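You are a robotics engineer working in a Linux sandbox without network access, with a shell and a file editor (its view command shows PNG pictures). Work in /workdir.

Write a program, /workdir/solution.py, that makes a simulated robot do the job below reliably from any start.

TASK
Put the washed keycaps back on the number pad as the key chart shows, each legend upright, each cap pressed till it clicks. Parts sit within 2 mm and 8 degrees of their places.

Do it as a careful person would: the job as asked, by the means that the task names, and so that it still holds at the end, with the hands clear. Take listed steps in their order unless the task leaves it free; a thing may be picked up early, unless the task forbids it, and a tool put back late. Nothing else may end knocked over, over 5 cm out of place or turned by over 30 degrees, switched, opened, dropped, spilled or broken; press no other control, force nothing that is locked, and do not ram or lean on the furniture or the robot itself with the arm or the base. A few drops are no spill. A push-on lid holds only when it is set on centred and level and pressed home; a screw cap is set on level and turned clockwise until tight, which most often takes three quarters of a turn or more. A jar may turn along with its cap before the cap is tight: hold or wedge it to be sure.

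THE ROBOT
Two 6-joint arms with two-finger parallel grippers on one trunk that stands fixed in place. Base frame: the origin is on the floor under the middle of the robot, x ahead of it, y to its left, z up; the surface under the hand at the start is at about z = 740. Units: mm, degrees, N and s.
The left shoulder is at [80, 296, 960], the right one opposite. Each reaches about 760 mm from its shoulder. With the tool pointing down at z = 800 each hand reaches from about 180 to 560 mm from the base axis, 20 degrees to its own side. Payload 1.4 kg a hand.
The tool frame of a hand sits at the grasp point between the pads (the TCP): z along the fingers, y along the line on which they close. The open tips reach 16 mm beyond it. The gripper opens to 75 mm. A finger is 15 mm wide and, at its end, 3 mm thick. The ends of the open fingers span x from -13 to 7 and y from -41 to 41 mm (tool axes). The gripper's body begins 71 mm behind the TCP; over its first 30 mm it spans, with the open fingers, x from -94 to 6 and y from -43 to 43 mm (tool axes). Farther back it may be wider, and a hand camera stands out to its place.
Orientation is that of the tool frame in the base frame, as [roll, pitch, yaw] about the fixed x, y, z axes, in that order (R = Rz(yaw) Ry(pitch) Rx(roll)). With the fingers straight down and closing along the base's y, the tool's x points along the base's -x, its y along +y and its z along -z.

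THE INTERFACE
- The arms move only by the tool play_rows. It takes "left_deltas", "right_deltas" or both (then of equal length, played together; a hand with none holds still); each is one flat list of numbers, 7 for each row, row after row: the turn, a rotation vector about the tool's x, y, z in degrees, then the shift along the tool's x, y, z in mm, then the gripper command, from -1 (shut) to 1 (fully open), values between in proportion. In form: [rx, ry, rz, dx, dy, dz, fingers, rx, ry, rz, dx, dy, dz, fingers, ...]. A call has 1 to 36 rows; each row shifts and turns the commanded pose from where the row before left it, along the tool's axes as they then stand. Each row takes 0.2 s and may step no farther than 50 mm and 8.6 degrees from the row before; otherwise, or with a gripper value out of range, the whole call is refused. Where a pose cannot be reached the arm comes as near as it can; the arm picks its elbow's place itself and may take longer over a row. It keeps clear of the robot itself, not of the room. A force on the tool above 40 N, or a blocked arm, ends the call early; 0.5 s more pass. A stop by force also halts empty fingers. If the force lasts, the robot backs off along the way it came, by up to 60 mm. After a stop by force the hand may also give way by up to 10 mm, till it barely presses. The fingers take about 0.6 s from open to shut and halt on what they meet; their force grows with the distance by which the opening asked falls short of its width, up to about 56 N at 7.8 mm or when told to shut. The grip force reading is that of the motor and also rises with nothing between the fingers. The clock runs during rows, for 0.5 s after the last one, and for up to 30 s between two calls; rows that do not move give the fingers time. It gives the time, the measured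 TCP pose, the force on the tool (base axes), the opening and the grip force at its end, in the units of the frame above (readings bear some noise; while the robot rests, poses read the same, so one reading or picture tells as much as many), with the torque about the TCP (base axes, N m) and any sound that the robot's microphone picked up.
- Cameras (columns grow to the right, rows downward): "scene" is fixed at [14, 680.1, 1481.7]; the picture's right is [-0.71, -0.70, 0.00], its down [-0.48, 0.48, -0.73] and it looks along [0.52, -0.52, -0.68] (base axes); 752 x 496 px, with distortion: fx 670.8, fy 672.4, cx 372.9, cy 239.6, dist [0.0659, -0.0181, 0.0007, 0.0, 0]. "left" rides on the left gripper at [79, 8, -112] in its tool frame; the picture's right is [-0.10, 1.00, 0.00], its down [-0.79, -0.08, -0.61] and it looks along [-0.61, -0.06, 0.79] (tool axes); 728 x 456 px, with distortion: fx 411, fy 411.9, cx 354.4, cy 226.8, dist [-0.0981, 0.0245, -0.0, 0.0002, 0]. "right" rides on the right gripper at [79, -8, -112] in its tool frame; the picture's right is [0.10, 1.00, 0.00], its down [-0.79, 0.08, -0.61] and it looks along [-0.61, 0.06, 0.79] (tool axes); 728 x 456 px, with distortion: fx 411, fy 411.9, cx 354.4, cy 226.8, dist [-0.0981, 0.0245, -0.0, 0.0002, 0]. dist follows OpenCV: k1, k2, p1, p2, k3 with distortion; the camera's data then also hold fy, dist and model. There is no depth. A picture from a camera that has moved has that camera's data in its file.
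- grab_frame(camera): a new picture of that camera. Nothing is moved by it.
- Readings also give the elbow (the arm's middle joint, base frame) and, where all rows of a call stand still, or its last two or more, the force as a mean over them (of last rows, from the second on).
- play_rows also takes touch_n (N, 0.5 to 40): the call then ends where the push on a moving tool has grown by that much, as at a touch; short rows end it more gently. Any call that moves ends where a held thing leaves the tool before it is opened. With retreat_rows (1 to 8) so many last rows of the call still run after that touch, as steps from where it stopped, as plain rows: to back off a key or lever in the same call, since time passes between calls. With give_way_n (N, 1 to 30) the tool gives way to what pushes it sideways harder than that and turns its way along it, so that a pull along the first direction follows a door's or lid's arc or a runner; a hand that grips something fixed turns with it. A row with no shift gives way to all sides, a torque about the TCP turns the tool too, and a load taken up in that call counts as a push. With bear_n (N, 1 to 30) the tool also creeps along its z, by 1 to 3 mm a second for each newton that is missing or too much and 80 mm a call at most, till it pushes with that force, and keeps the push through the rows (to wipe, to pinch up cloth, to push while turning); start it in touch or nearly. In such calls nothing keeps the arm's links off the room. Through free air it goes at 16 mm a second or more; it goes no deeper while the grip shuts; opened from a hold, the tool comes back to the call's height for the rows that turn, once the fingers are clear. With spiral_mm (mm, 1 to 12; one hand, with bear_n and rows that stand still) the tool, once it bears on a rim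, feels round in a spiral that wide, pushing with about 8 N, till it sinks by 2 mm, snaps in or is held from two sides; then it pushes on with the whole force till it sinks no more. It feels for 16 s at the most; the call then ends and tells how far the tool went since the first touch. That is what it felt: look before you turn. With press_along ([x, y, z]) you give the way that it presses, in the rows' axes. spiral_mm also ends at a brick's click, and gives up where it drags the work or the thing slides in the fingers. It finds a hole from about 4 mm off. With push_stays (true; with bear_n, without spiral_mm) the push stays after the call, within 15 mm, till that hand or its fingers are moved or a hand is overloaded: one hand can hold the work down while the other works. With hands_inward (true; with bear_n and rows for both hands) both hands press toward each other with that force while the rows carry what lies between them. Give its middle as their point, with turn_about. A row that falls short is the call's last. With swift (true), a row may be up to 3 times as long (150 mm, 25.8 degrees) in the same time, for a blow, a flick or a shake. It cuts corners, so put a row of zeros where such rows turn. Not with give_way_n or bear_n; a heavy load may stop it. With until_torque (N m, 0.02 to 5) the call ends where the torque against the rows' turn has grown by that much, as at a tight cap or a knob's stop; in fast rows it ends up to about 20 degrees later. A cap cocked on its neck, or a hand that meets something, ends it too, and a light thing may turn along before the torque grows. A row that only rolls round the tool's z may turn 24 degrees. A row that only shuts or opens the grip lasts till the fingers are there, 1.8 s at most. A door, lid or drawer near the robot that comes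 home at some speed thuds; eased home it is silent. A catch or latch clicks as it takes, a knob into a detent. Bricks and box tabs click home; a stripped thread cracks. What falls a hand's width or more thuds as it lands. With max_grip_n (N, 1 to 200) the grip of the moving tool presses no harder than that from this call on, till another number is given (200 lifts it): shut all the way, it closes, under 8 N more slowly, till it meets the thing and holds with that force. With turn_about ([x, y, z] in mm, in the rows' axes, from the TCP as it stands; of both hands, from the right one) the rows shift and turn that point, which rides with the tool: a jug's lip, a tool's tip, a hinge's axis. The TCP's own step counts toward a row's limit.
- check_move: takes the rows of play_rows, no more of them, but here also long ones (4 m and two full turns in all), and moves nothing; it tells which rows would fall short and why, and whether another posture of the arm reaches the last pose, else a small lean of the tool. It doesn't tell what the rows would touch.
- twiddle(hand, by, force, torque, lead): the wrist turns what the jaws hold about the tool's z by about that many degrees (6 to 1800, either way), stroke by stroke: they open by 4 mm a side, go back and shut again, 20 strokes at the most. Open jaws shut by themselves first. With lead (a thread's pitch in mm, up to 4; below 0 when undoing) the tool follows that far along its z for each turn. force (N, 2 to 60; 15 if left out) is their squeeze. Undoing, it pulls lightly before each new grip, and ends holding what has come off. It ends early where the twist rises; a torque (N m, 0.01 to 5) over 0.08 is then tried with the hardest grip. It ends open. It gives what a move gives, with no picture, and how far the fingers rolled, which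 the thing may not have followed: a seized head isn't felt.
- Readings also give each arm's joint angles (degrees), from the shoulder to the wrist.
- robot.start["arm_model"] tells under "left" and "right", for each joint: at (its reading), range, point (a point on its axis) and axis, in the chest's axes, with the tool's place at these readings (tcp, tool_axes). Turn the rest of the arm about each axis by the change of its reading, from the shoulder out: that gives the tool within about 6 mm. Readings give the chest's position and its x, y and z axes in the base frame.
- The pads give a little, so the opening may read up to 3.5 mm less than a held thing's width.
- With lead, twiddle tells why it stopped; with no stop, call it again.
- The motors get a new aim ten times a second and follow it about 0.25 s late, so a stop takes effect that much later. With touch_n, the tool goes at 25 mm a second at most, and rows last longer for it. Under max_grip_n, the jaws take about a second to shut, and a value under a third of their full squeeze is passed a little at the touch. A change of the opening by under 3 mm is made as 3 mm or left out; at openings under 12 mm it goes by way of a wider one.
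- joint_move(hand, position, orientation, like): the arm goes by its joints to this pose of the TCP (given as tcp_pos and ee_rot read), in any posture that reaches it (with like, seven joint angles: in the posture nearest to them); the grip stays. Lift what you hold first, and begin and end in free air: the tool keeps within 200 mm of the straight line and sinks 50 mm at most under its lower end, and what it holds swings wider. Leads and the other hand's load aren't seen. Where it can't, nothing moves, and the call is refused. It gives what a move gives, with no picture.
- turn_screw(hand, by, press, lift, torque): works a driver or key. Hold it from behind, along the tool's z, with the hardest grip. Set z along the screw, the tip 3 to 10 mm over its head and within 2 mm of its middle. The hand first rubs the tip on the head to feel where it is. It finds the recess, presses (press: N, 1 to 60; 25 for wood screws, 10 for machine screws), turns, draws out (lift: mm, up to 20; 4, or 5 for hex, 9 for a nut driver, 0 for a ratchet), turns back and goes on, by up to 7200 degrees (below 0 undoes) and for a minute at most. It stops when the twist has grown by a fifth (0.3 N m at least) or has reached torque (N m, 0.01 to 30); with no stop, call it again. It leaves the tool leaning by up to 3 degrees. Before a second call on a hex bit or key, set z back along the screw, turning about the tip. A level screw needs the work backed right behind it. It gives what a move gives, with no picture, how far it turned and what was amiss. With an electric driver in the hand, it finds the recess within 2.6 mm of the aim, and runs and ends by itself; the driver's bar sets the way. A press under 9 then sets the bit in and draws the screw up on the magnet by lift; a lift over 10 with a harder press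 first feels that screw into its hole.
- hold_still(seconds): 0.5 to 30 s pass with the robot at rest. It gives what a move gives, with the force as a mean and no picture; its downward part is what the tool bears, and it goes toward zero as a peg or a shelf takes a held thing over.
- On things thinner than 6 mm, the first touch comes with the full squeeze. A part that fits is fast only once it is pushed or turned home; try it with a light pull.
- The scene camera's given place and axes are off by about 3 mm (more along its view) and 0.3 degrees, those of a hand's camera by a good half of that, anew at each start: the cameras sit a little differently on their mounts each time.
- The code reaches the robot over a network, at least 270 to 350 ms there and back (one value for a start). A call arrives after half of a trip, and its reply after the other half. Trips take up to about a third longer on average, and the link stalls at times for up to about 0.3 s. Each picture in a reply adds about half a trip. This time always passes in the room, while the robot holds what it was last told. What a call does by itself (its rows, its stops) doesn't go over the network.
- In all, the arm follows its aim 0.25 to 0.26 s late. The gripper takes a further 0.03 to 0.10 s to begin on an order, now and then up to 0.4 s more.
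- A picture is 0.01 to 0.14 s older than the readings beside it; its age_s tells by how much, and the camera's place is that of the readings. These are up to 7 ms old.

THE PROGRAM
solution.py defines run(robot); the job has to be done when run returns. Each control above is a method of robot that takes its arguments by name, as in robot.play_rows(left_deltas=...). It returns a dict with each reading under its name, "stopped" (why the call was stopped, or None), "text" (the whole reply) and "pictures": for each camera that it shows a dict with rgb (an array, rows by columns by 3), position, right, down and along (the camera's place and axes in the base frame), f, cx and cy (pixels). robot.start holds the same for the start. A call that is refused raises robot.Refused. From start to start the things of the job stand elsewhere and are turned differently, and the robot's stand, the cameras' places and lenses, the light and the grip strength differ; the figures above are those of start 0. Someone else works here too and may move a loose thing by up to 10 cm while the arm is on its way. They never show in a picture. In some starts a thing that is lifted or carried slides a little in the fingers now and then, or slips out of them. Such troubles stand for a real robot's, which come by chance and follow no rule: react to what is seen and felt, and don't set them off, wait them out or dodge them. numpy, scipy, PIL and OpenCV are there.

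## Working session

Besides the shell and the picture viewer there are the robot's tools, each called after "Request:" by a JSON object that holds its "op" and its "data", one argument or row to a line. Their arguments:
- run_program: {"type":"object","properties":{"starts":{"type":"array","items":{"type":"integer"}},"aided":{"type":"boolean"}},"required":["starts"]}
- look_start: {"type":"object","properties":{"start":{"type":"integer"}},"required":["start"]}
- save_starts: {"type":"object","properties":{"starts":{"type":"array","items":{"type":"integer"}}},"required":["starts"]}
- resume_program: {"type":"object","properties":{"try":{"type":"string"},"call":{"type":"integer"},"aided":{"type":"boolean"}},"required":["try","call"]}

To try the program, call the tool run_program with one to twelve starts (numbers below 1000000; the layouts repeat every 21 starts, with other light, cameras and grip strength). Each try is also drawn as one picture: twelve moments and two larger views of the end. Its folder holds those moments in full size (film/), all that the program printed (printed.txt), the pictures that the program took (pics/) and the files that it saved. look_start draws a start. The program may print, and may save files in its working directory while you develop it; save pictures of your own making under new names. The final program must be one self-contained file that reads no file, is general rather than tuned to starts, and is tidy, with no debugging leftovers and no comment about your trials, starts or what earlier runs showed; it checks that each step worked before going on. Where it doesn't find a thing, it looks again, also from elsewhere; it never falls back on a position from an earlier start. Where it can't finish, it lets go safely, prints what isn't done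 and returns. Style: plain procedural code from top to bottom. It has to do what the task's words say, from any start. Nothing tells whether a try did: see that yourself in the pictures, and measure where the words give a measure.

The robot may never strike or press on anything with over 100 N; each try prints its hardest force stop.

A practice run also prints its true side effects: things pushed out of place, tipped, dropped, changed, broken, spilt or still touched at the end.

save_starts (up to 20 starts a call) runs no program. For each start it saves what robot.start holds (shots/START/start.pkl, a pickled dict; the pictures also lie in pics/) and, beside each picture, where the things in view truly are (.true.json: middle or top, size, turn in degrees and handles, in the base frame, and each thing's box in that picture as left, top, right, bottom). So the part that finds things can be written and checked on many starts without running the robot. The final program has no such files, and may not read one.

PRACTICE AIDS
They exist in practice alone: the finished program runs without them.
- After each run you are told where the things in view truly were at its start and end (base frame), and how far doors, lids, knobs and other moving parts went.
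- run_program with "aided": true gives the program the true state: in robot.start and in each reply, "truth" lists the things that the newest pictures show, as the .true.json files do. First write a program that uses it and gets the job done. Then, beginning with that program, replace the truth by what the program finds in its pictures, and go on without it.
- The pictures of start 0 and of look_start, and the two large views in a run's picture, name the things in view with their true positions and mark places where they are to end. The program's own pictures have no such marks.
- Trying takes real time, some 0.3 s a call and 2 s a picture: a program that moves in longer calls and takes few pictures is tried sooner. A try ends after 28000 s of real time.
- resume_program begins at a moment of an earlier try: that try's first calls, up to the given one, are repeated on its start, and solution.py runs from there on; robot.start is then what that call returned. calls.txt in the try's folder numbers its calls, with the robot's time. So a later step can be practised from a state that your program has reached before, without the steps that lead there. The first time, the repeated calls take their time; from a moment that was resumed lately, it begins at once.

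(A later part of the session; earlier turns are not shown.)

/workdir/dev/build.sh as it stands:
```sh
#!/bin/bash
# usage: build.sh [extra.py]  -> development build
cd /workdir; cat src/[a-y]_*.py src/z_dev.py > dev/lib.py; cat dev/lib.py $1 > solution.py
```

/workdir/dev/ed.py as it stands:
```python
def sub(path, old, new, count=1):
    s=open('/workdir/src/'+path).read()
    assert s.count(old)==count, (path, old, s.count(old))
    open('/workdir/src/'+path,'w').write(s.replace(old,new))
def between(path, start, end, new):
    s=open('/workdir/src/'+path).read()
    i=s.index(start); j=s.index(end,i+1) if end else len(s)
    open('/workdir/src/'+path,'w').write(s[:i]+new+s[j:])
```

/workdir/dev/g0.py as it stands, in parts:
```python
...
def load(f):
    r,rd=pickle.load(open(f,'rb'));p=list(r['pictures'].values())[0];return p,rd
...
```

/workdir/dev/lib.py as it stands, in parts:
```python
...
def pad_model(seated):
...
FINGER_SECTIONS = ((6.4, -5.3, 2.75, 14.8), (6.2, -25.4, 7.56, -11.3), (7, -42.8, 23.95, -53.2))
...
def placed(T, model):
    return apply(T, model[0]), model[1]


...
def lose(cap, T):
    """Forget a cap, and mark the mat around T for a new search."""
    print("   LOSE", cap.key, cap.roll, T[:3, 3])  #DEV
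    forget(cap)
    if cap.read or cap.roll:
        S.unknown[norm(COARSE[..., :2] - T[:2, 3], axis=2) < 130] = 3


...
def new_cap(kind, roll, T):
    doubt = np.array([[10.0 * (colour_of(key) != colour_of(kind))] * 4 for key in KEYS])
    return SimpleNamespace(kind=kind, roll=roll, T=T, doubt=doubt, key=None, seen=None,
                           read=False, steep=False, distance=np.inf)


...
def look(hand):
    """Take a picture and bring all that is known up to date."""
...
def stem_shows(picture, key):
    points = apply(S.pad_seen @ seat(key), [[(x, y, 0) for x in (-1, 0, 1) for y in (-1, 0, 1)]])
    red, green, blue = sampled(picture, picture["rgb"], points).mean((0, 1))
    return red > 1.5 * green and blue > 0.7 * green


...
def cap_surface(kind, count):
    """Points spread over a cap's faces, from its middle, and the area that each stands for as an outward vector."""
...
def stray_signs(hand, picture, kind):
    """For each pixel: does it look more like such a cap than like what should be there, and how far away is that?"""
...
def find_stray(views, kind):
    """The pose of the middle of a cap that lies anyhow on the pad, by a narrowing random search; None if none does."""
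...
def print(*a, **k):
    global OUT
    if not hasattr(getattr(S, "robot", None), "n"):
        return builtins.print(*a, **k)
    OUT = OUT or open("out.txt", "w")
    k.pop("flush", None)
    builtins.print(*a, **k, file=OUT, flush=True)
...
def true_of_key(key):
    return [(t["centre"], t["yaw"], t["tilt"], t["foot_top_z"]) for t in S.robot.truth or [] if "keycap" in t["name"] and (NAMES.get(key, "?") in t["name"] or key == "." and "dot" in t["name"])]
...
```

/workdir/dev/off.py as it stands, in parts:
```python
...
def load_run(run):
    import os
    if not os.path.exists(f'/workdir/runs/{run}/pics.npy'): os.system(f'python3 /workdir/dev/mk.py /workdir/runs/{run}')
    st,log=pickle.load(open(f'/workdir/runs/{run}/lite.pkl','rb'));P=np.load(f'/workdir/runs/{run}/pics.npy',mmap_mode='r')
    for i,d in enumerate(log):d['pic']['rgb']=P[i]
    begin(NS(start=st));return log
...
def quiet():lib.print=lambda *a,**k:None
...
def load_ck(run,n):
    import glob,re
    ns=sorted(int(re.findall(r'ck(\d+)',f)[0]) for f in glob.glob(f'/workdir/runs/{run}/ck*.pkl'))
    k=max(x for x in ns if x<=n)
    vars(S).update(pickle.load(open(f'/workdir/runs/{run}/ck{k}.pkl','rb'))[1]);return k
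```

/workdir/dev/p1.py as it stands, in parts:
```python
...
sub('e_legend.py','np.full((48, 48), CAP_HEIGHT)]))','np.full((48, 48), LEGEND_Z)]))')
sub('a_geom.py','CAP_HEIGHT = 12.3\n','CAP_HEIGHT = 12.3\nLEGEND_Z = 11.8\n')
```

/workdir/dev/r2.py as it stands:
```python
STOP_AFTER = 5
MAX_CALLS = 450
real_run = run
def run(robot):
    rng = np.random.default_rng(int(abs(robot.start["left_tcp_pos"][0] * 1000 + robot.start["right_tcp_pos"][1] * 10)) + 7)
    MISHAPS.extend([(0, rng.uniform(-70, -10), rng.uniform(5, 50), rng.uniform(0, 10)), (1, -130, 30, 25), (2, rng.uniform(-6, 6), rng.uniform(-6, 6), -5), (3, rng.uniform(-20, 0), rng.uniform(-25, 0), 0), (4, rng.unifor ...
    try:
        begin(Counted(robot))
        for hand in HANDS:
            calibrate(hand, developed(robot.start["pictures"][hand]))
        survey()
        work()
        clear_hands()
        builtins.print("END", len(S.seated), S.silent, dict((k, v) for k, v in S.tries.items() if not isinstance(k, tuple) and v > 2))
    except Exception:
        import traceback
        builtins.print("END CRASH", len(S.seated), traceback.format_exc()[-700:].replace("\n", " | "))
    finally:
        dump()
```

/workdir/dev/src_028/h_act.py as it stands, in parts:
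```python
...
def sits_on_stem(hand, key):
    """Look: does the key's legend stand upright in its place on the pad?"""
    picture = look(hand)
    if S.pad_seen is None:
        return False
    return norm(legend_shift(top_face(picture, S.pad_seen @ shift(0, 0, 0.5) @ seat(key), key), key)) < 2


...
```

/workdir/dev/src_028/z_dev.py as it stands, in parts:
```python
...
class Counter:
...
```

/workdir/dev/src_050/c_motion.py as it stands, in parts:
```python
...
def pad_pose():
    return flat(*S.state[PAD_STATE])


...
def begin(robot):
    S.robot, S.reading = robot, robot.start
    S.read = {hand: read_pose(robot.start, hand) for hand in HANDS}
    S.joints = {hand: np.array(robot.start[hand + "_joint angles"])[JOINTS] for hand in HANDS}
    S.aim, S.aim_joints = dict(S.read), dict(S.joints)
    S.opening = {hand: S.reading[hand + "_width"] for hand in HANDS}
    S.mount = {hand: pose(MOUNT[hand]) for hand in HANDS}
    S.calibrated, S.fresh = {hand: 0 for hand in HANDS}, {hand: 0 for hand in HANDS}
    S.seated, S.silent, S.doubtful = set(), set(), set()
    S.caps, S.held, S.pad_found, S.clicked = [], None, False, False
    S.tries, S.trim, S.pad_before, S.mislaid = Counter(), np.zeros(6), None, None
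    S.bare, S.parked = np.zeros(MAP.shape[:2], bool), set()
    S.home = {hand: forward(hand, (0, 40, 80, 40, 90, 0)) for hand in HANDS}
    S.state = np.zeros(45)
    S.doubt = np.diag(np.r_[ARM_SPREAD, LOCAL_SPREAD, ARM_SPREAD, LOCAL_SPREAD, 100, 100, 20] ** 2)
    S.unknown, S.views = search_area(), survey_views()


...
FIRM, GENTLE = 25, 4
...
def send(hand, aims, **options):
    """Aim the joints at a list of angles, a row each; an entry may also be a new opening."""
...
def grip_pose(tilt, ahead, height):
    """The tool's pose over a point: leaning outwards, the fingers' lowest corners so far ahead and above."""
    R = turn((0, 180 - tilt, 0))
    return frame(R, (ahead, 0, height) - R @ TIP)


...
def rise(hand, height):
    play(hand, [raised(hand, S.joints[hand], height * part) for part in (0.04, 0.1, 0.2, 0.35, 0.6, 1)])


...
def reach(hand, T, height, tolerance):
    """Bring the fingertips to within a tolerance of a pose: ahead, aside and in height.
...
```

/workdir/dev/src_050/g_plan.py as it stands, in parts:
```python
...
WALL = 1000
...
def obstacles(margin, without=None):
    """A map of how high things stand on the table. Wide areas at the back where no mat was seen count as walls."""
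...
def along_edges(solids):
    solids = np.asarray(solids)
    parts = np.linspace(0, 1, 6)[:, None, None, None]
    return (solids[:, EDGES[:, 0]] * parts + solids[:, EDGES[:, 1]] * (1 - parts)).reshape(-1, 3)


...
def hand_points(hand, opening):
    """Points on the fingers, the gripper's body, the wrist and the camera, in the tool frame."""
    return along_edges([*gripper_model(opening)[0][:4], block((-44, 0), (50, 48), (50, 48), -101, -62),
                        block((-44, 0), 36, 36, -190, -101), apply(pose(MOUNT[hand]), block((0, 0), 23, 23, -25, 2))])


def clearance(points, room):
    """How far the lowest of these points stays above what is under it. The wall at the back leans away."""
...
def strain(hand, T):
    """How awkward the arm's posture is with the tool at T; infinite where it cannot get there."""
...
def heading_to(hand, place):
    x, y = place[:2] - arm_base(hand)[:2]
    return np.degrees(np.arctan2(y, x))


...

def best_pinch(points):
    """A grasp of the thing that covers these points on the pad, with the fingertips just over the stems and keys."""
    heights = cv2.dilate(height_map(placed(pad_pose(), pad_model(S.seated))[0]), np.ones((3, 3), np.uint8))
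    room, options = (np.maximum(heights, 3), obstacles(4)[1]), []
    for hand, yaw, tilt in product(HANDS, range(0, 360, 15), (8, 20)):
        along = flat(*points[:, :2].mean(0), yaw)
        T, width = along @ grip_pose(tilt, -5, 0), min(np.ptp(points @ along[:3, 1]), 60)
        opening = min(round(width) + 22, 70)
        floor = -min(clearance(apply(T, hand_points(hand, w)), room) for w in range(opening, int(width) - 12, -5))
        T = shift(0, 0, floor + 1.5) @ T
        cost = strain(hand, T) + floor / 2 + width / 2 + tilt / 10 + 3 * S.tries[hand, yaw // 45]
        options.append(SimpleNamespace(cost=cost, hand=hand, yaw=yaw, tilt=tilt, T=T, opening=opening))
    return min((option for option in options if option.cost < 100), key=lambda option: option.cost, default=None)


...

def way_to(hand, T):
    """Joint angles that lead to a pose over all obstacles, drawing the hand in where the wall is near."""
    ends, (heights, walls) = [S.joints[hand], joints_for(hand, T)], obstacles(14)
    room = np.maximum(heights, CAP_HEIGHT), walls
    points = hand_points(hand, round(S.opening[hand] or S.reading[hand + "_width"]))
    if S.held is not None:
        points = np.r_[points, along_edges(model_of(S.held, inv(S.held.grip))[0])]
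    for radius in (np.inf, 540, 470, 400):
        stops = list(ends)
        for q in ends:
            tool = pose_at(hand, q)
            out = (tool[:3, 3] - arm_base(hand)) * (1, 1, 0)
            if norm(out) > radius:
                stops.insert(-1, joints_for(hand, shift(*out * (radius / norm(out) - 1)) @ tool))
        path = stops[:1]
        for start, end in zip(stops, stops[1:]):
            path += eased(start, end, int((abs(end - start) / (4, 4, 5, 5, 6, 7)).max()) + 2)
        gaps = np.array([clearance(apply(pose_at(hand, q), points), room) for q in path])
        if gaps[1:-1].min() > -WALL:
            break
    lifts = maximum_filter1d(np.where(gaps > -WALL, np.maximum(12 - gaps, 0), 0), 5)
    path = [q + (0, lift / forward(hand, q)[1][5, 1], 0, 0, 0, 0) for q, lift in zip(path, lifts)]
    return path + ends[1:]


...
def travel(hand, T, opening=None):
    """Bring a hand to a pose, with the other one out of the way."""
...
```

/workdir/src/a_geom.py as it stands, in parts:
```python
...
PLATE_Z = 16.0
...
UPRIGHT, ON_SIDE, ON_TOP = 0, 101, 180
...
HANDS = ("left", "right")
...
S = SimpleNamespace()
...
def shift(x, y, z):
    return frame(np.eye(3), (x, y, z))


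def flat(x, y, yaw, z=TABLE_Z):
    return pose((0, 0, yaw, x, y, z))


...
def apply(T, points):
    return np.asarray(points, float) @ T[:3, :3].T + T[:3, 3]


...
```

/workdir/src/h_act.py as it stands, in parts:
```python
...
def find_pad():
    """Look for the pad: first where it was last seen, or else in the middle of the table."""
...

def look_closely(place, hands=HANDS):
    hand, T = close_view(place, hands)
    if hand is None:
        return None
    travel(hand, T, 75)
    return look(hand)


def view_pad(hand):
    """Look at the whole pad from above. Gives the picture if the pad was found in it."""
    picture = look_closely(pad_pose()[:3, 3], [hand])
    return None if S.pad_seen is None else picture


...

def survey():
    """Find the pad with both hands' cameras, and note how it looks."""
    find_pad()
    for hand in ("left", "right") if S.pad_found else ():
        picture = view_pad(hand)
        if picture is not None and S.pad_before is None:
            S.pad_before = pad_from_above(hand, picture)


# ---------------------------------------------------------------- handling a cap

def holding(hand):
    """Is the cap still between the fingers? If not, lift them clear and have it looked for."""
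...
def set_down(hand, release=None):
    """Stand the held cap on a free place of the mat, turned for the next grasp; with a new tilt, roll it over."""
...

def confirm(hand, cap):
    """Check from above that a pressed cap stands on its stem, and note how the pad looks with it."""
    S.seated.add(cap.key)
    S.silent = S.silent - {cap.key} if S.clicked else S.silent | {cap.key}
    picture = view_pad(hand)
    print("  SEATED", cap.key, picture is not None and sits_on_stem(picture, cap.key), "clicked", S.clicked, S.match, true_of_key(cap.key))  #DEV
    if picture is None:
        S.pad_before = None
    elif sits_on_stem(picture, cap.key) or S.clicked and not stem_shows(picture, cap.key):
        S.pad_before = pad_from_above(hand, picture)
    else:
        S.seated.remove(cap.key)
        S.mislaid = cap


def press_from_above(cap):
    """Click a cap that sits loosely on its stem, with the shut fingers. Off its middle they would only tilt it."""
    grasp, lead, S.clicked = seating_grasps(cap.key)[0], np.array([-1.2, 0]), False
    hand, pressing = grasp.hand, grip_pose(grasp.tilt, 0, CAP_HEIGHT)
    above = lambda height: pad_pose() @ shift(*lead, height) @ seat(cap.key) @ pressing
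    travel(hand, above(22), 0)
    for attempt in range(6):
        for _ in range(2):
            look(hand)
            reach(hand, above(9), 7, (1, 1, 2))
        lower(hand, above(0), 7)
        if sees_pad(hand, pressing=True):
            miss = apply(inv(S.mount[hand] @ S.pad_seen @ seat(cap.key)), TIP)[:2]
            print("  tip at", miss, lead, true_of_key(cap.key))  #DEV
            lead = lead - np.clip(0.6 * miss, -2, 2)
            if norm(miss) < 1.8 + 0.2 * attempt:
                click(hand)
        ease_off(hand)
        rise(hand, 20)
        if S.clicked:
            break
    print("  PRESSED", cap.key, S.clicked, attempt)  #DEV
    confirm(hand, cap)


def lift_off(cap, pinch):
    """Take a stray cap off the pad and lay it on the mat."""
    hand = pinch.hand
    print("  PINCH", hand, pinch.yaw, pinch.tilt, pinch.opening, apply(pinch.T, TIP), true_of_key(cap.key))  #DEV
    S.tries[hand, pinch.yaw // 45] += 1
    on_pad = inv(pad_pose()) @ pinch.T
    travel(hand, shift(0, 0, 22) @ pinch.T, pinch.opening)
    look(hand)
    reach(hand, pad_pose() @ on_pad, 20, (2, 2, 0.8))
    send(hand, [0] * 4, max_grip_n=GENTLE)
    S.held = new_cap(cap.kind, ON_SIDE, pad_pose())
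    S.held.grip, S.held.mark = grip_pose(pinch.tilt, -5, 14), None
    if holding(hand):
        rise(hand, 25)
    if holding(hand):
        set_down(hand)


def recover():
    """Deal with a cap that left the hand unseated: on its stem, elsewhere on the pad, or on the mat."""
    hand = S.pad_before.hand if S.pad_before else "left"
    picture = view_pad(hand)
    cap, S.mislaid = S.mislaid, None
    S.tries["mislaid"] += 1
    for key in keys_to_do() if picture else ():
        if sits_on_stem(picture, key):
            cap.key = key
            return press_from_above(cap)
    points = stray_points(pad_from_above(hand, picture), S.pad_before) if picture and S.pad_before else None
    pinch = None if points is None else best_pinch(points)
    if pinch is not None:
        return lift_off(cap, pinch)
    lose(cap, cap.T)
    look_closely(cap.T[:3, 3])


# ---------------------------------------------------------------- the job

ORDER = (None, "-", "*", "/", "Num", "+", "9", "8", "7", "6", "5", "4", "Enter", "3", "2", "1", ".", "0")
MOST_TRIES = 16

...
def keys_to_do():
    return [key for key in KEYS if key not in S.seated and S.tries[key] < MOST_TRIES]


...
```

```bash
cd /workdir && python - <<'E'
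import sys; sys.path.insert(0,'dev')
from ed import *
between('g_plan.py','def best_pinch','def way_to','''def best_pinch(kind, T):
    """A grasp of a stray cap whose middle is at T: on two opposite faces, as low as the stems and keys allow."""
    (points, areas), room, options = cap_surface(kind, 7), obstacles(4), []
    standing, sizes = along_edges(placed(pad_pose(), pad_model(S.seated))[0]), norm(areas, axis=1)
    finger = [(FINGER_SECTIONS[i][side], 0, FINGER_SECTIONS[i][3]) for i, side in ((2, 0), (0, 0), (0, 1), (1, 1))]
    for yaw, tilt, ahead in product(range(0, 360, 10), (5, 18, 30), (-10, -5, 0, 4)):
        along, grip = flat(*T[:2, 3], yaw), grip_pose(tilt, ahead, 0)
        cap, pad = apply(inv(along) @ T, points), apply(inv(along), standing)
        underside = partial(np.interp, xp=apply(grip, finger)[:, 0], fp=apply(grip, finger)[:, 2])
        opening = round(np.ptp(cap[:, 1])) + 12
        x, _, z = pad[abs(pad[:, 1]) < opening / 2 + 5].T
        height = max((z - np.minimum(underside(x - 1.5), underside(x + 1.5))).max(), PLATE_Z) + 1
        facing = (areas @ T[:3, :3].T @ along[:3, 1] / sizes) ** 9
        covered = sizes * np.clip((cap[:, 2] - height - underside(cap[:, 0])) / 2, 0, 1)
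        hold = min(covered @ np.maximum(side * facing, 0) for side in (1, -1))
        tool = along @ shift(0, 0, height) @ grip
        for hand in HANDS if covered.sum() > 10 else ():
            cost = strain(hand, tool) - 3 * np.log(hold + 1) + opening / 15 + 2 * S.tries["pinch", yaw % 180 // 30]
            if cost < np.inf and clearance(apply(tool, hand_points(hand, opening)), room) > -WALL:
                options.append(SimpleNamespace(cost=cost, hand=hand, yaw=yaw, T=tool, opening=opening,
                                               grip=shift(0, 0, max(height - cap[:, 2].min(), 3)) @ grip))
                options[-1].note = "tilt %d ahead %d height %.1f hold %.0f cost %.1f" % (tilt, ahead, height, hold, cost)  #DEV
    return min(options, key=lambda option: option.cost, default=None)


def close_view(place, hands, swing):
    """A hand and a pose from which its camera sees a place on the table closely and steeply."""
    options = []
    for hand, tilt in product(hands, (8, -8, 20, 32)):
        T = flat(*place[:2], heading_to(hand, place) + swing) @ grip_pose(tilt, -25 - 2.5 * (tilt - 8), 70)
        if clearance(apply(T, hand_points(hand, 75)), obstacles(4)) > 0:
            options.append((strain(hand, T) / 3 + abs(tilt - 8) / 6 + (hand in S.parked), hand, T))
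    return min([(np.inf, None, None)] + options, key=lambda option: option[0])[1:]


''')
sub('h_act.py','''def look_closely(place, hands=HANDS):
    hand, T = close_view(place, hands)''','''def look_closely(place, hands=HANDS, swing=0):
    hand, T = close_view(place, hands, swing)''')
sub('h_act.py','''def view_pad(hand):''','''def view_pad(hand, swing=0):''')
sub('h_act.py','''look_closely(pad_pose()[:3, 3], [hand])''','''look_closely(pad_pose()[:3, 3], [hand], swing)''')
between('h_act.py','def survey():','# ---------------------------------------------------------------- handling a cap','''def survey():
    """Find the pad, with both hands' cameras."""
    find_pad()
    for hand in HANDS if S.pad_found else ():
        view_pad(hand)


''')
between('h_act.py','def confirm(hand, cap):','def press_from_above','''def confirm(hand, cap):
    """Check from above that a pressed cap stands on its stem."""
    S.seated.add(cap.key)
    S.silent = S.silent - {cap.key} if S.clicked else S.silent | {cap.key}
    picture = view_pad(hand)
    print("  SEATED", cap.key, picture is not None and sits_on_stem(picture, cap.key), "clicked", S.clicked, S.match, true_of_key(cap.key))  #DEV
    if picture and not (sits_on_stem(picture, cap.key) or S.clicked and not stem_shows(picture, cap.key)):
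        S.seated.remove(cap.key)
        S.mislaid = cap


''')
between('h_act.py','def lift_off','# ---------------------------------------------------------------- the job','''def lift_off(cap, pinch):
    """Take a stray cap off the pad and lay it on the mat."""
    hand = pinch.hand
    print("  PINCH", hand, pinch.yaw, pinch.opening, pinch.note, true_of_key(cap.key))  #DEV
    S.tries["pinch", pinch.yaw % 180 // 30] += 1
    on_pad = inv(pad_pose()) @ pinch.T
    travel(hand, shift(0, 0, 22) @ pinch.T, pinch.opening)
    for height, tolerance in ((13, 2), (0, 0.8)):
        look(hand)
        reach(hand, pad_pose() @ shift(0, 0, height) @ on_pad, 14 - height / 2, (1.5, 1.5, tolerance))
    send(hand, [0] * 4, max_grip_n=GENTLE)
    S.held = new_cap(cap.kind, ON_SIDE, pad_pose())
    S.held.grip, S.held.mark = pinch.grip, None
    if holding(hand):
        rise(hand, 25)
    if holding(hand):
        set_down(hand)


def recover():
    """Deal with a cap that left the hand unseated: on its stem, elsewhere on the pad, or on the mat."""
    cap, views, stray = S.mislaid, [], None
    S.tries["mislaid"] += 1
    for hand, swing in (("left", 0), ("left", -45), ("right", 20), ("left", 30)):
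        picture = view_pad(hand, swing) if S.pad_found else None
        if picture is None:
            continue
        loose = [key for key in keys_to_do() if sits_on_stem(picture, key)]
        if loose:
            cap.key, S.mislaid = loose[0], None
            return press_from_above(cap)
        views.append(stray_signs(hand, picture, cap.kind))
        stray = find_stray(views, cap.kind)
        if stray is None or len(views) == 3:
            break
    S.mislaid, pinch = None, None if stray is None else best_pinch(cap.kind, pad_pose() @ stray)
    if pinch is not None:
        return lift_off(cap, pinch)
    lose(cap, cap.T)
    look_closely(cap.T[:3, 3])


''')
sub('a_geom.py' if 'S.pad_before' in open('src/a_geom.py').read() else 'c_motion.py','S.tries, S.trim, S.pad_before, S.mislaid = Counter(), np.zeros(6), None, None','S.tries, S.trim, S.mislaid = Counter(), np.zeros(6), None')
E
grep -n "pad_before\|def begin" src/*; bash dev/build.sh dev/r1.py
cat > dev/zd.py <<'E'
import sys; sys.path.insert(0,'dev')
from off import *
quiet()
O=pickle.load(open('dev/z7.pkl','rb'));F=pickle.load(open('dev/zb.pkl','rb'))
for i,T in F.items():
    o=O[i];load_run(o['run']);load_ck(o['run'],o['n']);S.tries=Counter();t0=time.time()
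    p=best_pinch(o['key'],pad_pose()@T)
    print(i,o['key'],T[:3,3].round(),p and (p.hand,p.yaw,p.opening,p.note),'%.1fs'%(time.time()-t0),[(h,s) for h,s in (("left", 0), ("left", -45), ("right", 20), ("left", 30)) if close_view(pad_pose()[:3,3],[h],s)[0] is None])
E
python dev/zd.py
```

```text
src/c_motion.py:91:def begin(robot):
0 - [-35.   4.  23.] ('left', 0, 31, 'tilt 30 ahead 4 height 24.0 hold 8 cost -4.3') 0.3s []
1 Num [22.  2. 28.] ('left', 20, 31, 'tilt 30 ahead -10 height 29.0 hold 6 cost -3.3') 0.4s []
2 + [-26.   4.  22.] ('left', 350, 34, 'tilt 5 ahead 4 height 29.1 hold 17 cost -6.3') 0.5s []
3 + [-28.   5.  28.] ('left', 0, 31, 'tilt 5 ahead -5 height 28.2 hold 17 cost -6.5') 0.5s []
6 + [-31.   6.  23.] ('left', 0, 35, 'tilt 30 ahead 0 height 24.6 hold 15 cost -5.9') 0.4s []
10 - [-17. -32.  24.] ('left', 330, 31, 'tilt 30 ahead 0 height 20.3 hold 48 cost -9.6') 0.5s []
11 - [-12. -35.  21.] ('left', 340, 31, 'tilt 18 ahead -5 height 18.9 hold 59 cost -10.1') 0.4s []
13 - [-52.   7.  19.] ('right', 20, 34, 'tilt 30 ahead -10 height 17.0 hold 10 cost -4.8') 0.2s []
16 / [31. 10. 27.] ('left', 310, 35, 'tilt 18 ahead -5 height 29.1 hold 1 cost 0.5') 0.3s []
17 / [31. 19. 23.] ('left', 0, 32, 'tilt 30 ahead -5 height 28.4 hold 1 cost -0.1') 0.4s []
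18 / [51. 40. 26.] ('left', 330, 33, 'tilt 30 ahead 4 height 20.8 hold 39 cost -8.8') 0.5s []
19 9 [-13. -22.  26.] ('left', 300, 35, 'tilt 30 ahead -10 height 28.3 hold 0 cost 1.8') 0.2s []
20 9 [-13. -22.  25.] ('left', 330, 33, 'tilt 18 ahead -10 height 29.1 hold 2 cost -1.4') 0.2s []
21 9 [-13. -36.  20.] ('left', 260, 25, 'tilt 18 ahead 4 height 24.0 hold 8 cost 0.1') 0.1s []
23 9 [-16. -25.  25.] ('left', 0, 31, 'tilt 18 ahead -5 height 29.1 hold 2 cost -1.1') 0.1s []
26 - [34. 40. 28.] ('left', 280, 30, 'tilt 18 ahead -10 height 17.0 hold 119 cost -11.6') 0.5s []
28 - [41. 42. 24.] ('left', 270, 31, 'tilt 30 ahead -5 height 17.0 hold 65 cost -9.3') 0.5s []
29 9 [10. -4. 25.] ('right', 50, 34, 'tilt 30 ahead 0 height 29.1 hold 1 cost -0.1') 0.3s []
33 9 [ 9. -3. 29.] ('left', 280, 33, 'tilt 18 ahead -5 height 26.9 hold 37 cost -8.1') 0.3s []
34 8 [17. 17. 27.] ('left', 270, 31, 'tilt 30 ahead -5 height 24.4 hold 48 cost -8.6') 0.3s []
36 - [10. 19. 28.] ('left', 270, 31, 'tilt 18 ahead -5 height 25.7 hold 62 cost -9.5') 0.5s []
37 - [10. 16. 25.] ('left', 270, 30, 'tilt 30 ahead -5 height 24.4 hold 33 cost -7.3') 0.5s []
39 - [14. 16. 21.] ('left', 350, 30, 'tilt 30 ahead -5 height 26.4 hold 2 cost -1.1') 0.2s []
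40 * [ 6. 18. 29.] ('left', 50, 34, 'tilt 5 ahead -5 height 28.8 hold 14 cost -5.2') 0.5s []
41 / [23. 17. 28.] ('left', 270, 31, 'tilt 30 ahead -5 height 24.4 hold 29 cost -6.9') 0.4s []
42 Num [15. 27. 24.] ('left', 0, 31, 'tilt 30 ahead -5 height 26.1 hold 1 cost -0.5') 0.2s []
43 + [-22.  -4.  24.] ('left', 350, 34, 'tilt 5 ahead 4 height 29.1 hold 21 cost -6.7') 0.5s []
```

```bash
cd /workdir && sed -i 's/MAX_CALLS = 450/MAX_CALLS = 600/' dev/r2.py && bash dev/build.sh dev/r2.py && cat dev/s3.py
```

```text
import sys,re
def tr(l):
    m=re.search(r'\(\[(.*?)\], (\S+), (\S+),',l); return (m.group(1).replace('.0','').replace(' ','')+'/t'+m.group(3).replace('.0','')) if m else ''
for d in sys.argv[1:]:
    out=[];ex=0;n=0
    for l in open(d+'/out.txt'):
        m=re.match(r'   #(\d+)',l)
        if m:n=int(m.group(1))
        if l.startswith('EXPLORE'): ex+=float(l.split('worth')[1].split()[0])>=12;continue
        t=None;w=l.split()
        if l.startswith('CAP'): t='\n%s #%d:%s'%(w[1],n,tr(l))
        elif 'hover' in l: t='hv(%s,%s,%s%s)'%(w[2][0],w[3],w[4],'' if w[-2]=='0' else ',r%s>%s'%(w[-2],w[-1]))
        elif 'GRIP h' in l: t='G%s/%s'%(w[2],w[4])
        elif 'at cap' in l: t='a'
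        elif 'REFIT' in l: t='R'
        elif 'clicked at' in l: t=None if '14' in l else 'c'+w[-1]
        elif 'PRESSED' in l: t='PRESS'+w[-1][0]
        elif 'set down' in l: t='DOWN'
        elif 'off seat' in l: t='o'
        elif 'NOT SEATED' in l: t='NOT'
        elif 'SEATED' in l: t='OK' if l.count('True')==2 else 'OK?'+''.join(x[0] for x in w if x in ('True','False'))
        elif 'DROPPED' in l: t='DROPPED'
        elif 'MISHAP' in l: t='MISHAP'
        elif 'PINCH' in l: t='PINCH#%d(%s)'%(n,tr(l))
        elif 'RAKE' in l: t='\nRAKE#%d(%s %s)'%(n,w[1],tr(l))
        elif 'stray area' in l: t='stray%.0f'%float(w[-1])
        elif 'closer look' in l: t='cl(%s)'%w[3]
        elif 'no grasp' in l: t='ng(%s)'%w[3]
        elif 'LOSE' in l: t='lose'
        elif 'SURPRISE' in l: t='!'
        elif 'search' in l: t='search'
        elif 'stopped' in l: t='STOP'
        elif 'out of reach' in l: t='SHORT'
        elif l.startswith(('Not done','Done','END')): t='\n'+l.strip()
        if t:
            if ex: out.append('E%d'%ex);ex=0
            out.append(t)
    s=' '.join(out)
    s=re.sub(r'( \S+)\1{2,}',lambda m:'%s*%d'%(m.group(1),len(m.group(0))//len(m.group(1))),s)
    s=re.sub(r'\n(\S+) \S* hv\(\w,\d+,\d+\)( a| a a)? G\S+ R( o|\*[34])* OK (?=\n|$|\[|\()',r'[\1] ',s+' ');s=re.sub(r'\n(\S+) \S* hv\(\w,\d+,\d+\)( a| a a)? G\S+ R DOWN (?=\n|\[|\()',r'(\1) ',s)
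    print('==',d,'calls',n,s)
```

Request:
{"op": "run_program", "data": {
  "starts": [1,3,7,10,16,19],
  "aided": true
}}

```text
start 1: the program ran to its end; ended at 965 s after 392 calls; force stops 0; side effects: none; picture: runs/051_start1/film.png
truly, at the start (base frame, mm): num lock keycap middle [363.0, 133.0, 746.0], turned -89.0 degrees; slash keycap middle [438.0, 302.0, 746.0], turned -154.0 degrees; star keycap middle [357.0, 375.0, 746.0], turned 168.0 degrees; minus keycap middle [539.0, 288.0, 746.0], turned 176.0 degrees; digit seven keycap middle [336.0, 74.0, 746.0], turned 74.0 degrees; digit eight keycap middle [558.0, 226.0, 746.0], turned -171.0 degrees; digit nine keycap middle [594.0, -207.0, 746.0], turned -140.0 degrees; plus keycap middle [454.0, -62.0, 746.0], turned -145.0 degrees; digit four keycap middle [600.0, 226.0, 746.0], turned 144.0 degrees; digit five keycap middle [639.0, -176.0, 746.0], turned 5.0 degrees; digit six keycap middle [501.0, 267.0, 746.0], turned -131.0 degrees; digit one keycap middle [505.0, 223.0, 746.0], turned 155.0 degrees; digit two keycap middle [549.0, -28.0, 746.0], turned -17.0 degrees; digit three keycap middle [441.0, 10.0, 746.0], turned -59.0 degrees; enter keycap middle [514.0, 376.0, 746.0], turned -97.0 degrees; digit zero keycap middle [523.0, -145.0, 746.0], turned 168.0 degrees
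truly, at the end (base frame, mm): num lock keycap middle [562.0, 128.0, 770.0], turned -91.0 degrees; slash keycap middle [562.0, 109.0, 770.0], turned -90.0 degrees; star keycap middle [562.0, 90.0, 770.0], turned -87.0 degrees; minus keycap middle [562.0, 71.0, 770.0], turned -89.0 degrees; digit seven keycap middle [336.0, 74.0, 746.0], turned 74.0 degrees; digit eight keycap middle [558.0, 226.0, 746.0], turned -171.0 degrees; digit nine keycap middle [594.0, -207.0, 746.0], turned -140.0 degrees; plus keycap middle [533.0, 71.0, 770.0], turned -91.0 degrees; digit four keycap middle [600.0, 226.0, 746.0], turned 144.0 degrees; digit five keycap middle [639.0, -176.0, 746.0], turned 5.0 degrees; digit six keycap middle [501.0, 267.0, 746.0], turned -131.0 degrees; digit one keycap middle [505.0, 223.0, 746.0], turned 155.0 degrees; digit two keycap middle [549.0, -28.0, 746.0], turned -17.0 degrees; digit three keycap middle [441.0, 10.0, 746.0], turned -59.0 degrees; enter keycap middle [514.0, 376.0, 746.0], turned -97.0 degrees; digit zero keycap middle [523.0, -145.0, 746.0], turned 168.0 degrees
truly, parts that move: minus switch stem slides from 0 (shut) to 3 (open) mm: -0 at the start, -0 to 3.2 on the way, -0 at the end; plus switch stem slides from 0 (shut) to 3 (open) mm: -0 at the start, -0 to -0 on the way, -0 at the end; enter switch stem slides from 0 (shut) to 3 (open) mm: -0 at the start, -0 to -0 on the way, -0 at the end; digit three switch stem slides from 0 (shut) to 3 (open) mm: -0 at the start, -0 to -0 on the way, -0 at the end; decimal point switch stem slides from 0 (shut) to 3 (open) mm: -0 at the start, -0 to -0 on the way, -0 at the end; digit zero switch stem slides from 0 (shut) to 3 (open) mm: -0 at the start, -0 to -0 on the way, -0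 at the end; digit two switch stem slides from 0 (shut) to 3 (open) mm: -0 at the start, -0 to -0 on the way, -0 at the end; star switch stem slides from 0 (shut) to 3 (open) mm: -0 at the start, -0 to 3.2 on the way, -0 at the end
END 5 set() {'mislaid': 5, None: 4, '*': 3}

start 3: the program ran to its end; ended at 1188 s after 463 calls; force stops 0; side effects: none; picture: runs/051_start3/film.png
truly, at the start (base frame, mm): num lock keycap middle [429.0, 182.0, 746.0], turned -167.0 degrees; slash keycap middle [435.0, 132.0, 746.0], turned -103.0 degrees; star keycap middle [298.0, 193.0, 746.0], turned 87.0 degrees; minus keycap middle [413.0, -57.0, 746.0], turned 49.0 degrees; digit seven keycap middle [579.0, -160.0, 746.0], turned -26.0 degrees; digit eight keycap middle [391.0, 293.0, 746.0], turned -167.0 degrees; digit nine keycap middle [388.0, 112.0, 746.0], turned -131.0 degrees; plus keycap middle [612.0, -52.0, 746.0], turned -164.0 degrees; digit four keycap middle [581.0, 267.0, 746.0], turned 112.0 degrees; digit five keycap middle [323.0, -33.0, 746.0], turned -84.0 degrees; digit six keycap middle [713.0, 331.0, 746.0], turned -90.0 degrees; digit one keycap middle [544.0, 307.0, 746.0], turned -90.0 degrees; digit two keycap middle [565.0, -72.0, 746.0], turned -18.0 degrees; digit three keycap middle [561.0, 195.0, 746.0], turned 53.0 degrees; enter keycap middle [477.0, 269.0, 746.0], turned -22.0 degrees; digit zero keycap middle [355.0, -139.0, 746.0], turned 115.0 degrees
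truly, at the end (base frame, mm): num lock keycap middle [562.0, 78.0, 770.0], turned -90.0 degrees; slash keycap middle [562.0, 59.0, 770.0], turned -92.0 degrees; star keycap middle [562.0, 40.0, 770.0], turned -91.0 degrees; minus keycap middle [562.0, 20.0, 770.0], turned -92.0 degrees; digit seven keycap middle [579.0, -160.0, 746.0], turned -26.0 degrees; digit eight keycap middle [391.0, 293.0, 746.0], turned -167.0 degrees; digit nine keycap middle [388.0, 112.0, 746.0], turned -131.0 degrees; plus keycap middle [533.0, 21.0, 770.0], turned -91.0 degrees; digit four keycap middle [581.0, 267.0, 746.0], turned 112.0 degrees; digit five keycap middle [323.0, -33.0, 746.0], turned -84.0 degrees; digit six keycap middle [713.0, 331.0, 746.0], turned -90.0 degrees; digit one keycap middle [544.0, 307.0, 746.0], turned -90.0 degrees; digit two keycap middle [565.0, -72.0, 746.0], turned -18.0 degrees; digit three keycap middle [561.0, 195.0, 746.0], turned 53.0 degrees; enter keycap middle [477.0, 269.0, 746.0], turned -22.0 degrees; digit zero keycap middle [355.0, -139.0, 746.0], turned 115.0 degrees
END 5 set() {'-': 4, 'mislaid': 5, None: 3, '*': 3, 'Num': 3, '+': 3}

start 7: the program ran to its end; ended at 966 s after 424 calls; force stops 0; side effects: none; picture: runs/051_start7/film.png
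truly, at the start (base frame, mm): num lock keycap middle [560.0, 278.0, 746.0], turned 55.0 degrees; slash keycap middle [334.0, 292.0, 746.0], turned 87.0 degrees; star keycap middle [513.0, 258.0, 746.0], turned -87.0 degrees; minus keycap middle [426.0, 108.0, 746.0], turned 17.0 degrees; digit eight keycap middle [307.0, 217.0, 746.0], turned 42.0 degrees; digit nine keycap middle [340.0, -41.0, 746.0], turned -179.0 degrees; plus keycap middle [405.0, 158.0, 746.0], turned -102.0 degrees; digit four keycap middle [468.0, 394.0, 746.0], turned -148.0 degrees; digit five keycap middle [594.0, 2.0, 746.0], turned 116.0 degrees; digit six keycap middle [518.0, -19.0, 746.0], turned -138.0 degrees; digit one keycap middle [627.0, 416.0, 746.0], turned 178.0 degrees; digit two keycap middle [509.0, 369.0, 746.0], turned 118.0 degrees; digit three keycap middle [360.0, 77.0, 746.0], turned -176.0 degrees; enter keycap middle [487.0, 48.0, 746.0], turned -85.0 degrees; digit zero keycap middle [400.0, 215.0, 746.0], turned 17.0 degrees; decimal point keycap middle [588.0, -141.0, 746.0], turned -9.0 degrees
truly, at the end (base frame, mm): num lock keycap middle [560.0, 278.0, 746.0], turned 55.0 degrees; slash keycap middle [561.0, 159.0, 770.0], turned 88.0 degrees; star keycap middle [561.0, 140.0, 770.0], turned -89.0 degrees; minus keycap middle [561.0, 121.0, 770.0], turned -92.0 degrees; digit seven keycap middle [744.0, -96.0, 746.0], turned -117.0 degrees; digit nine keycap middle [523.0, 140.0, 770.0], turned -90.0 degrees; plus keycap middle [533.0, 121.0, 770.0], turned -91.0 degrees; digit four keycap middle [468.0, 394.0, 746.0], turned -148.0 degrees; digit six keycap middle [454.0, -1.0, 746.0], turned -39.0 degrees; digit one keycap middle [627.0, 416.0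, 746.0], turned 178.0 degrees; digit two keycap middle [509.0, 369.0, 746.0], turned 118.0 degrees; digit three keycap middle [360.0, 77.0, 746.0], turned -176.0 degrees; enter keycap middle [487.0, 48.0, 746.0], turned -85.0 degrees; digit zero keycap middle [400.0, 215.0, 746.0], turned 17.0 degrees; decimal point keycap middle [588.0, -141.0, 746.0], turned -9.0 degrees; new fan middle [234.0, -535.0, 747.0], turned -78.0 degrees
truly, parts that move: enter switch stem slides from 0 (shut) to 3 (open) mm: -0 at the start, -0 to -0 on the way, -0 at the end; digit zero switch stem slides from 0 (shut) to 3 (open) mm: -0 at the start, -0 to -0 on the way, -0 at the end; digit seven switch stem slides from 0 (shut) to 3 (open) mm: -0 at the start, -0 to -0 on the way, -0 at the end; num lock switch stem slides from 0 (shut) to 3 (open) mm: -0 at the start, -0 to -0 on the way, -0 at the end; digit one switch stem slides from 0 (shut) to 3 (open) mm: -0 at the start, -0 to -0 on the way, -0 at the end; decimal point switch stem slides from 0 (shut) to 3 (open) mm: -0 at the start, -0 to -0 on the way, -0 at the end; digit two switch stem slides from 0 (shut) to 3 (open) mm: -0 at the start, -0 to -0 on the way, -0 at the end
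END 5 set() {'-': 4, 'mislaid': 5, None: 6, '/': 3}

start 10: the program ran to its end; ended at 1363 s after 553 calls; force stops 0; side effects: none; picture: runs/051_start10/film.png
truly, at the start (base frame, mm): num lock keycap middle [578.0, 143.0, 746.0], turned 99.0 degrees; slash keycap middle [372.0, 14.0, 746.0], turned 79.0 degrees; star keycap middle [489.0, 326.0, 746.0], turned 57.0 degrees; minus keycap middle [427.0, -74.0, 746.0], turned -89.0 degrees; digit seven keycap middle [389.0, -46.0, 746.0], turned 3.0 degrees; digit eight keycap middle [537.0, 334.0, 746.0], turned 37.0 degrees; digit nine keycap middle [340.0, 196.0, 746.0], turned -98.0 degrees; plus keycap middle [530.0, -57.0, 746.0], turned 51.0 degrees; digit four keycap middle [653.0, 254.0, 746.0], turned 159.0 degrees; digit five keycap middle [526.0, -250.0, 746.0], turned -177.0 degrees; digit six keycap middle [449.0, 167.0, 746.0], turned -23.0 degrees; digit one keycap middle [553.0, 246.0, 746.0], turned -177.0 degrees; digit two keycap middle [319.0, 46.0, 746.0], turned 102.0 degrees; digit three keycap middle [544.0, -168.0, 746.0], turned 80.0 degrees; enter keycap middle [497.0, -124.0, 746.0], turned -56.0 degrees; digit zero keycap middle [382.0, 65.0, 746.0], turned -61.0 degrees
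truly, at the end (base frame, mm): num lock keycap middle [578.0, 143.0, 746.0], turned 99.0 degrees; slash keycap middle [536.0, -299.0, 746.0], turned 17.0 degrees; star keycap middle [562.0, 40.0, 770.0], turned -89.0 degrees; minus keycap middle [562.0, 21.0, 770.0], turned -92.0 degrees; digit seven keycap middle [389.0, -46.0, 746.0], turned 3.0 degrees; digit eight keycap middle [543.0, 59.0, 770.0], turned -86.0 degrees; digit nine keycap middle [543.0, 40.0, 770.0], turned -92.0 degrees; plus keycap middle [533.0, 21.0, 770.0], turned -91.0 degrees; digit four keycap middle [653.0, 254.0, 746.0], turned 159.0 degrees; digit five keycap middle [526.0, -250.0, 746.0], turned -177.0 degrees; digit six keycap middle [449.0, 167.0, 746.0], turned -23.0 degrees; digit one keycap middle [553.0, 246.0, 746.0], turned -177.0 degrees; digit two keycap middle [319.0, 46.0, 746.0], turned 102.0 degrees; digit three keycap middle [544.0, -168.0, 746.0], turned 80.0 degrees; enter keycap middle [497.0, -124.0, 746.0], turned -56.0 degrees; digit zero keycap middle [382.0, 65.0, 746.0], turned -61.0 degrees
END 5 set() {'mislaid': 6, None: 4, '*': 3, '8': 3}

start 16: the program ran to its end; ended at 1302 s after 508 calls; force stops 0; side effects: none; picture: runs/051_start16/film.png
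truly, at the start (base frame, mm): num lock keycap middle [502.0, -71.0, 746.0], turned 91.0 degrees; slash keycap middle [362.0, 180.0, 746.0], turned 129.0 degrees; star keycap middle [429.0, -62.0, 746.0], turned 57.0 degrees; minus keycap middle [541.0, -44.0, 746.0], turned 50.0 degrees; digit seven keycap middle [380.0, -209.0, 746.0], turned 153.0 degrees; digit eight keycap middle [344.0, 265.0, 746.0], turned 103.0 degrees; digit nine keycap middle [611.0, 172.0, 746.0], turned 19.0 degrees; plus keycap middle [428.0, 6.0, 746.0], turned 165.0 degrees; digit four keycap middle [536.0, 227.0, 746.0], turned -98.0 degrees; digit five keycap middle [547.0, 147.0, 746.0], turned -45.0 degrees; digit six keycap middle [480.0, 197.0, 746.0], turned 151.0 degrees; digit one keycap middle [381.0, 83.0, 746.0], turned 98.0 degrees; digit two keycap middle [455.0, -201.0, 746.0], turned -110.0 degrees; digit three keycap middle [357.0, -73.0, 746.0], turned -70.0 degrees; enter keycap middle [541.0, 299.0, 746.0], turned -34.0 degrees; digit zero keycap middle [548.0, -130.0, 746.0], turned -150.0 degrees
truly, at the end (base frame, mm): num lock keycap middle [562.0, 77.0, 770.0], turned -92.0 degrees; slash keycap middle [562.0, 58.0, 770.0], turned -90.0 degrees; star keycap middle [562.0, 39.0, 770.0], turned -87.0 degrees; minus keycap middle [561.0, 20.0, 770.0], turned -89.0 degrees; digit seven keycap middle [380.0, -209.0, 746.0], turned 153.0 degrees; digit nine keycap middle [611.0, 172.0, 746.0], turned 19.0 degrees; plus keycap middle [533.0, 20.0, 770.0], turned -90.0 degrees; digit five keycap middle [547.0, 147.0, 746.0], turned -45.0 degrees; digit two keycap middle [455.0, -201.0, 746.0], turned -110.0 degrees; digit three keycap middle [357.0, -73.0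, 746.0], turned -70.0 degrees; digit zero keycap middle [548.0, -130.0, 746.0], turned -150.0 degrees; decimal point keycap middle [525.0, -239.0, 746.0], turned -110.0 degrees; scrap tray middle [361.0, -625.0, 751.0], turned -90.0 degrees; new fan middle [234.0, -635.0, 747.0], turned -78.0 degrees; mini computer middle [279.0, -800.0, 772.0], turned -90.0 degrees
truly, parts that move: plus switch stem slides from 0 (shut) to 3 (open) mm: -0 at the start, -0 to -0 on the way, -0 at the end; minus switch stem slides from 0 (shut) to 3 (open) mm: -0 at the start, -0 to -0 on the way, -0 at the end; enter switch stem slides from 0 (shut) to 3 (open) mm: -0 at the start, -0 to -0 on the way, -0 at the end; decimal point switch stem slides from 0 (shut) to 3 (open) mm: -0 at the start, -0 to -0 on the way, -0 at the end; digit zero switch stem slides from 0 (shut) to 3 (open) mm: -0 at the start, -0 to -0 on the way, -0 at the end; digit one switch stem slides from 0 (shut) to 3 (open) mm: -0 at the start, -0 to -0 on the way, -0 at the end; star switch stem slides from 0 (shut) to 3 (open) mm: -0 at the start, -0 to 3.2 on the way, -0 at the end; digit nine switch stem slides from 0 (shut) to 3 (open) mm: -0 at the start, -0 to -0 on the way, -0 at the end
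END 5 set() {'-': 3, 'mislaid': 5, None: 5, '*': 3, 'Num': 3}

start 19: the program ran to its end; ended at 1156 s after 467 calls; force stops 0; side effects: none; picture: runs/051_start19/film.png
truly, at the start (base frame, mm): num lock keycap middle [505.0, 260.0, 746.0], turned 28.0 degrees; slash keycap middle [450.0, 213.0, 746.0], turned 149.0 degrees; star keycap middle [614.0, 141.0, 746.0], turned 132.0 degrees; minus keycap middle [578.0, -29.0, 746.0], turned -143.0 degrees; digit seven keycap middle [498.0, -187.0, 746.0], turned 162.0 degrees; digit eight keycap middle [446.0, 270.0, 746.0], turned 24.0 degrees; digit nine keycap middle [587.0, -244.0, 746.0], turned -170.0 degrees; plus keycap middle [324.0, 61.0, 746.0], turned 13.0 degrees; digit four keycap middle [620.0, 218.0, 746.0], turned -67.0 degrees; digit five keycap middle [337.0, -60.0, 746.0], turned -52.0 degrees; digit six keycap middle [634.0, 54.0, 746.0], turned 106.0 degrees; digit one keycap middle [533.0, 314.0, 746.0], turned -167.0 degrees; digit two keycap middle [414.0, -1.0, 746.0], turned -143.0 degrees; digit three keycap middle [393.0, 117.0, 746.0], turned 175.0 degrees; enter keycap middle [479.0, -137.0, 746.0], turned 42.0 degrees; digit zero keycap middle [488.0, -52.0, 746.0], turned -52.0 degrees
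truly, at the end (base frame, mm): num lock keycap middle [563.0, 77.0, 770.0], turned -90.0 degrees; slash keycap middle [562.0, 58.0, 770.0], turned -91.0 degrees; star keycap middle [562.0, 39.0, 770.0], turned -91.0 degrees; minus keycap middle [562.0, 20.0, 770.0], turned -91.0 degrees; digit seven keycap middle [498.0, -187.0, 746.0], turned 162.0 degrees; digit eight keycap middle [446.0, 270.0, 746.0], turned 24.0 degrees; digit nine keycap middle [587.0, -244.0, 746.0], turned -170.0 degrees; plus keycap middle [533.0, 20.0, 770.0], turned -90.0 degrees; digit four keycap middle [620.0, 218.0, 746.0], turned -67.0 degrees; digit five keycap middle [337.0, -60.0, 746.0], turned -52.0 degrees; digit six keycap middle [634.0, 54.0, 746.0], turned 106.0 degrees; digit one keycap middle [533.0, 314.0, 746.0], turned -167.0 degrees; digit two keycap middle [414.0, -1.0, 746.0], turned -143.0 degrees; digit three keycap middle [393.0, 117.0, 746.0], turned 175.0 degrees; enter keycap middle [479.0, -137.0, 746.0], turned 42.0 degrees; digit zero keycap middle [488.0, -52.0, 746.0], turned -52.0 degrees
END 5 set() {'-': 4, 'mislaid': 5, None: 4, '*': 3, 'Num': 4}
```

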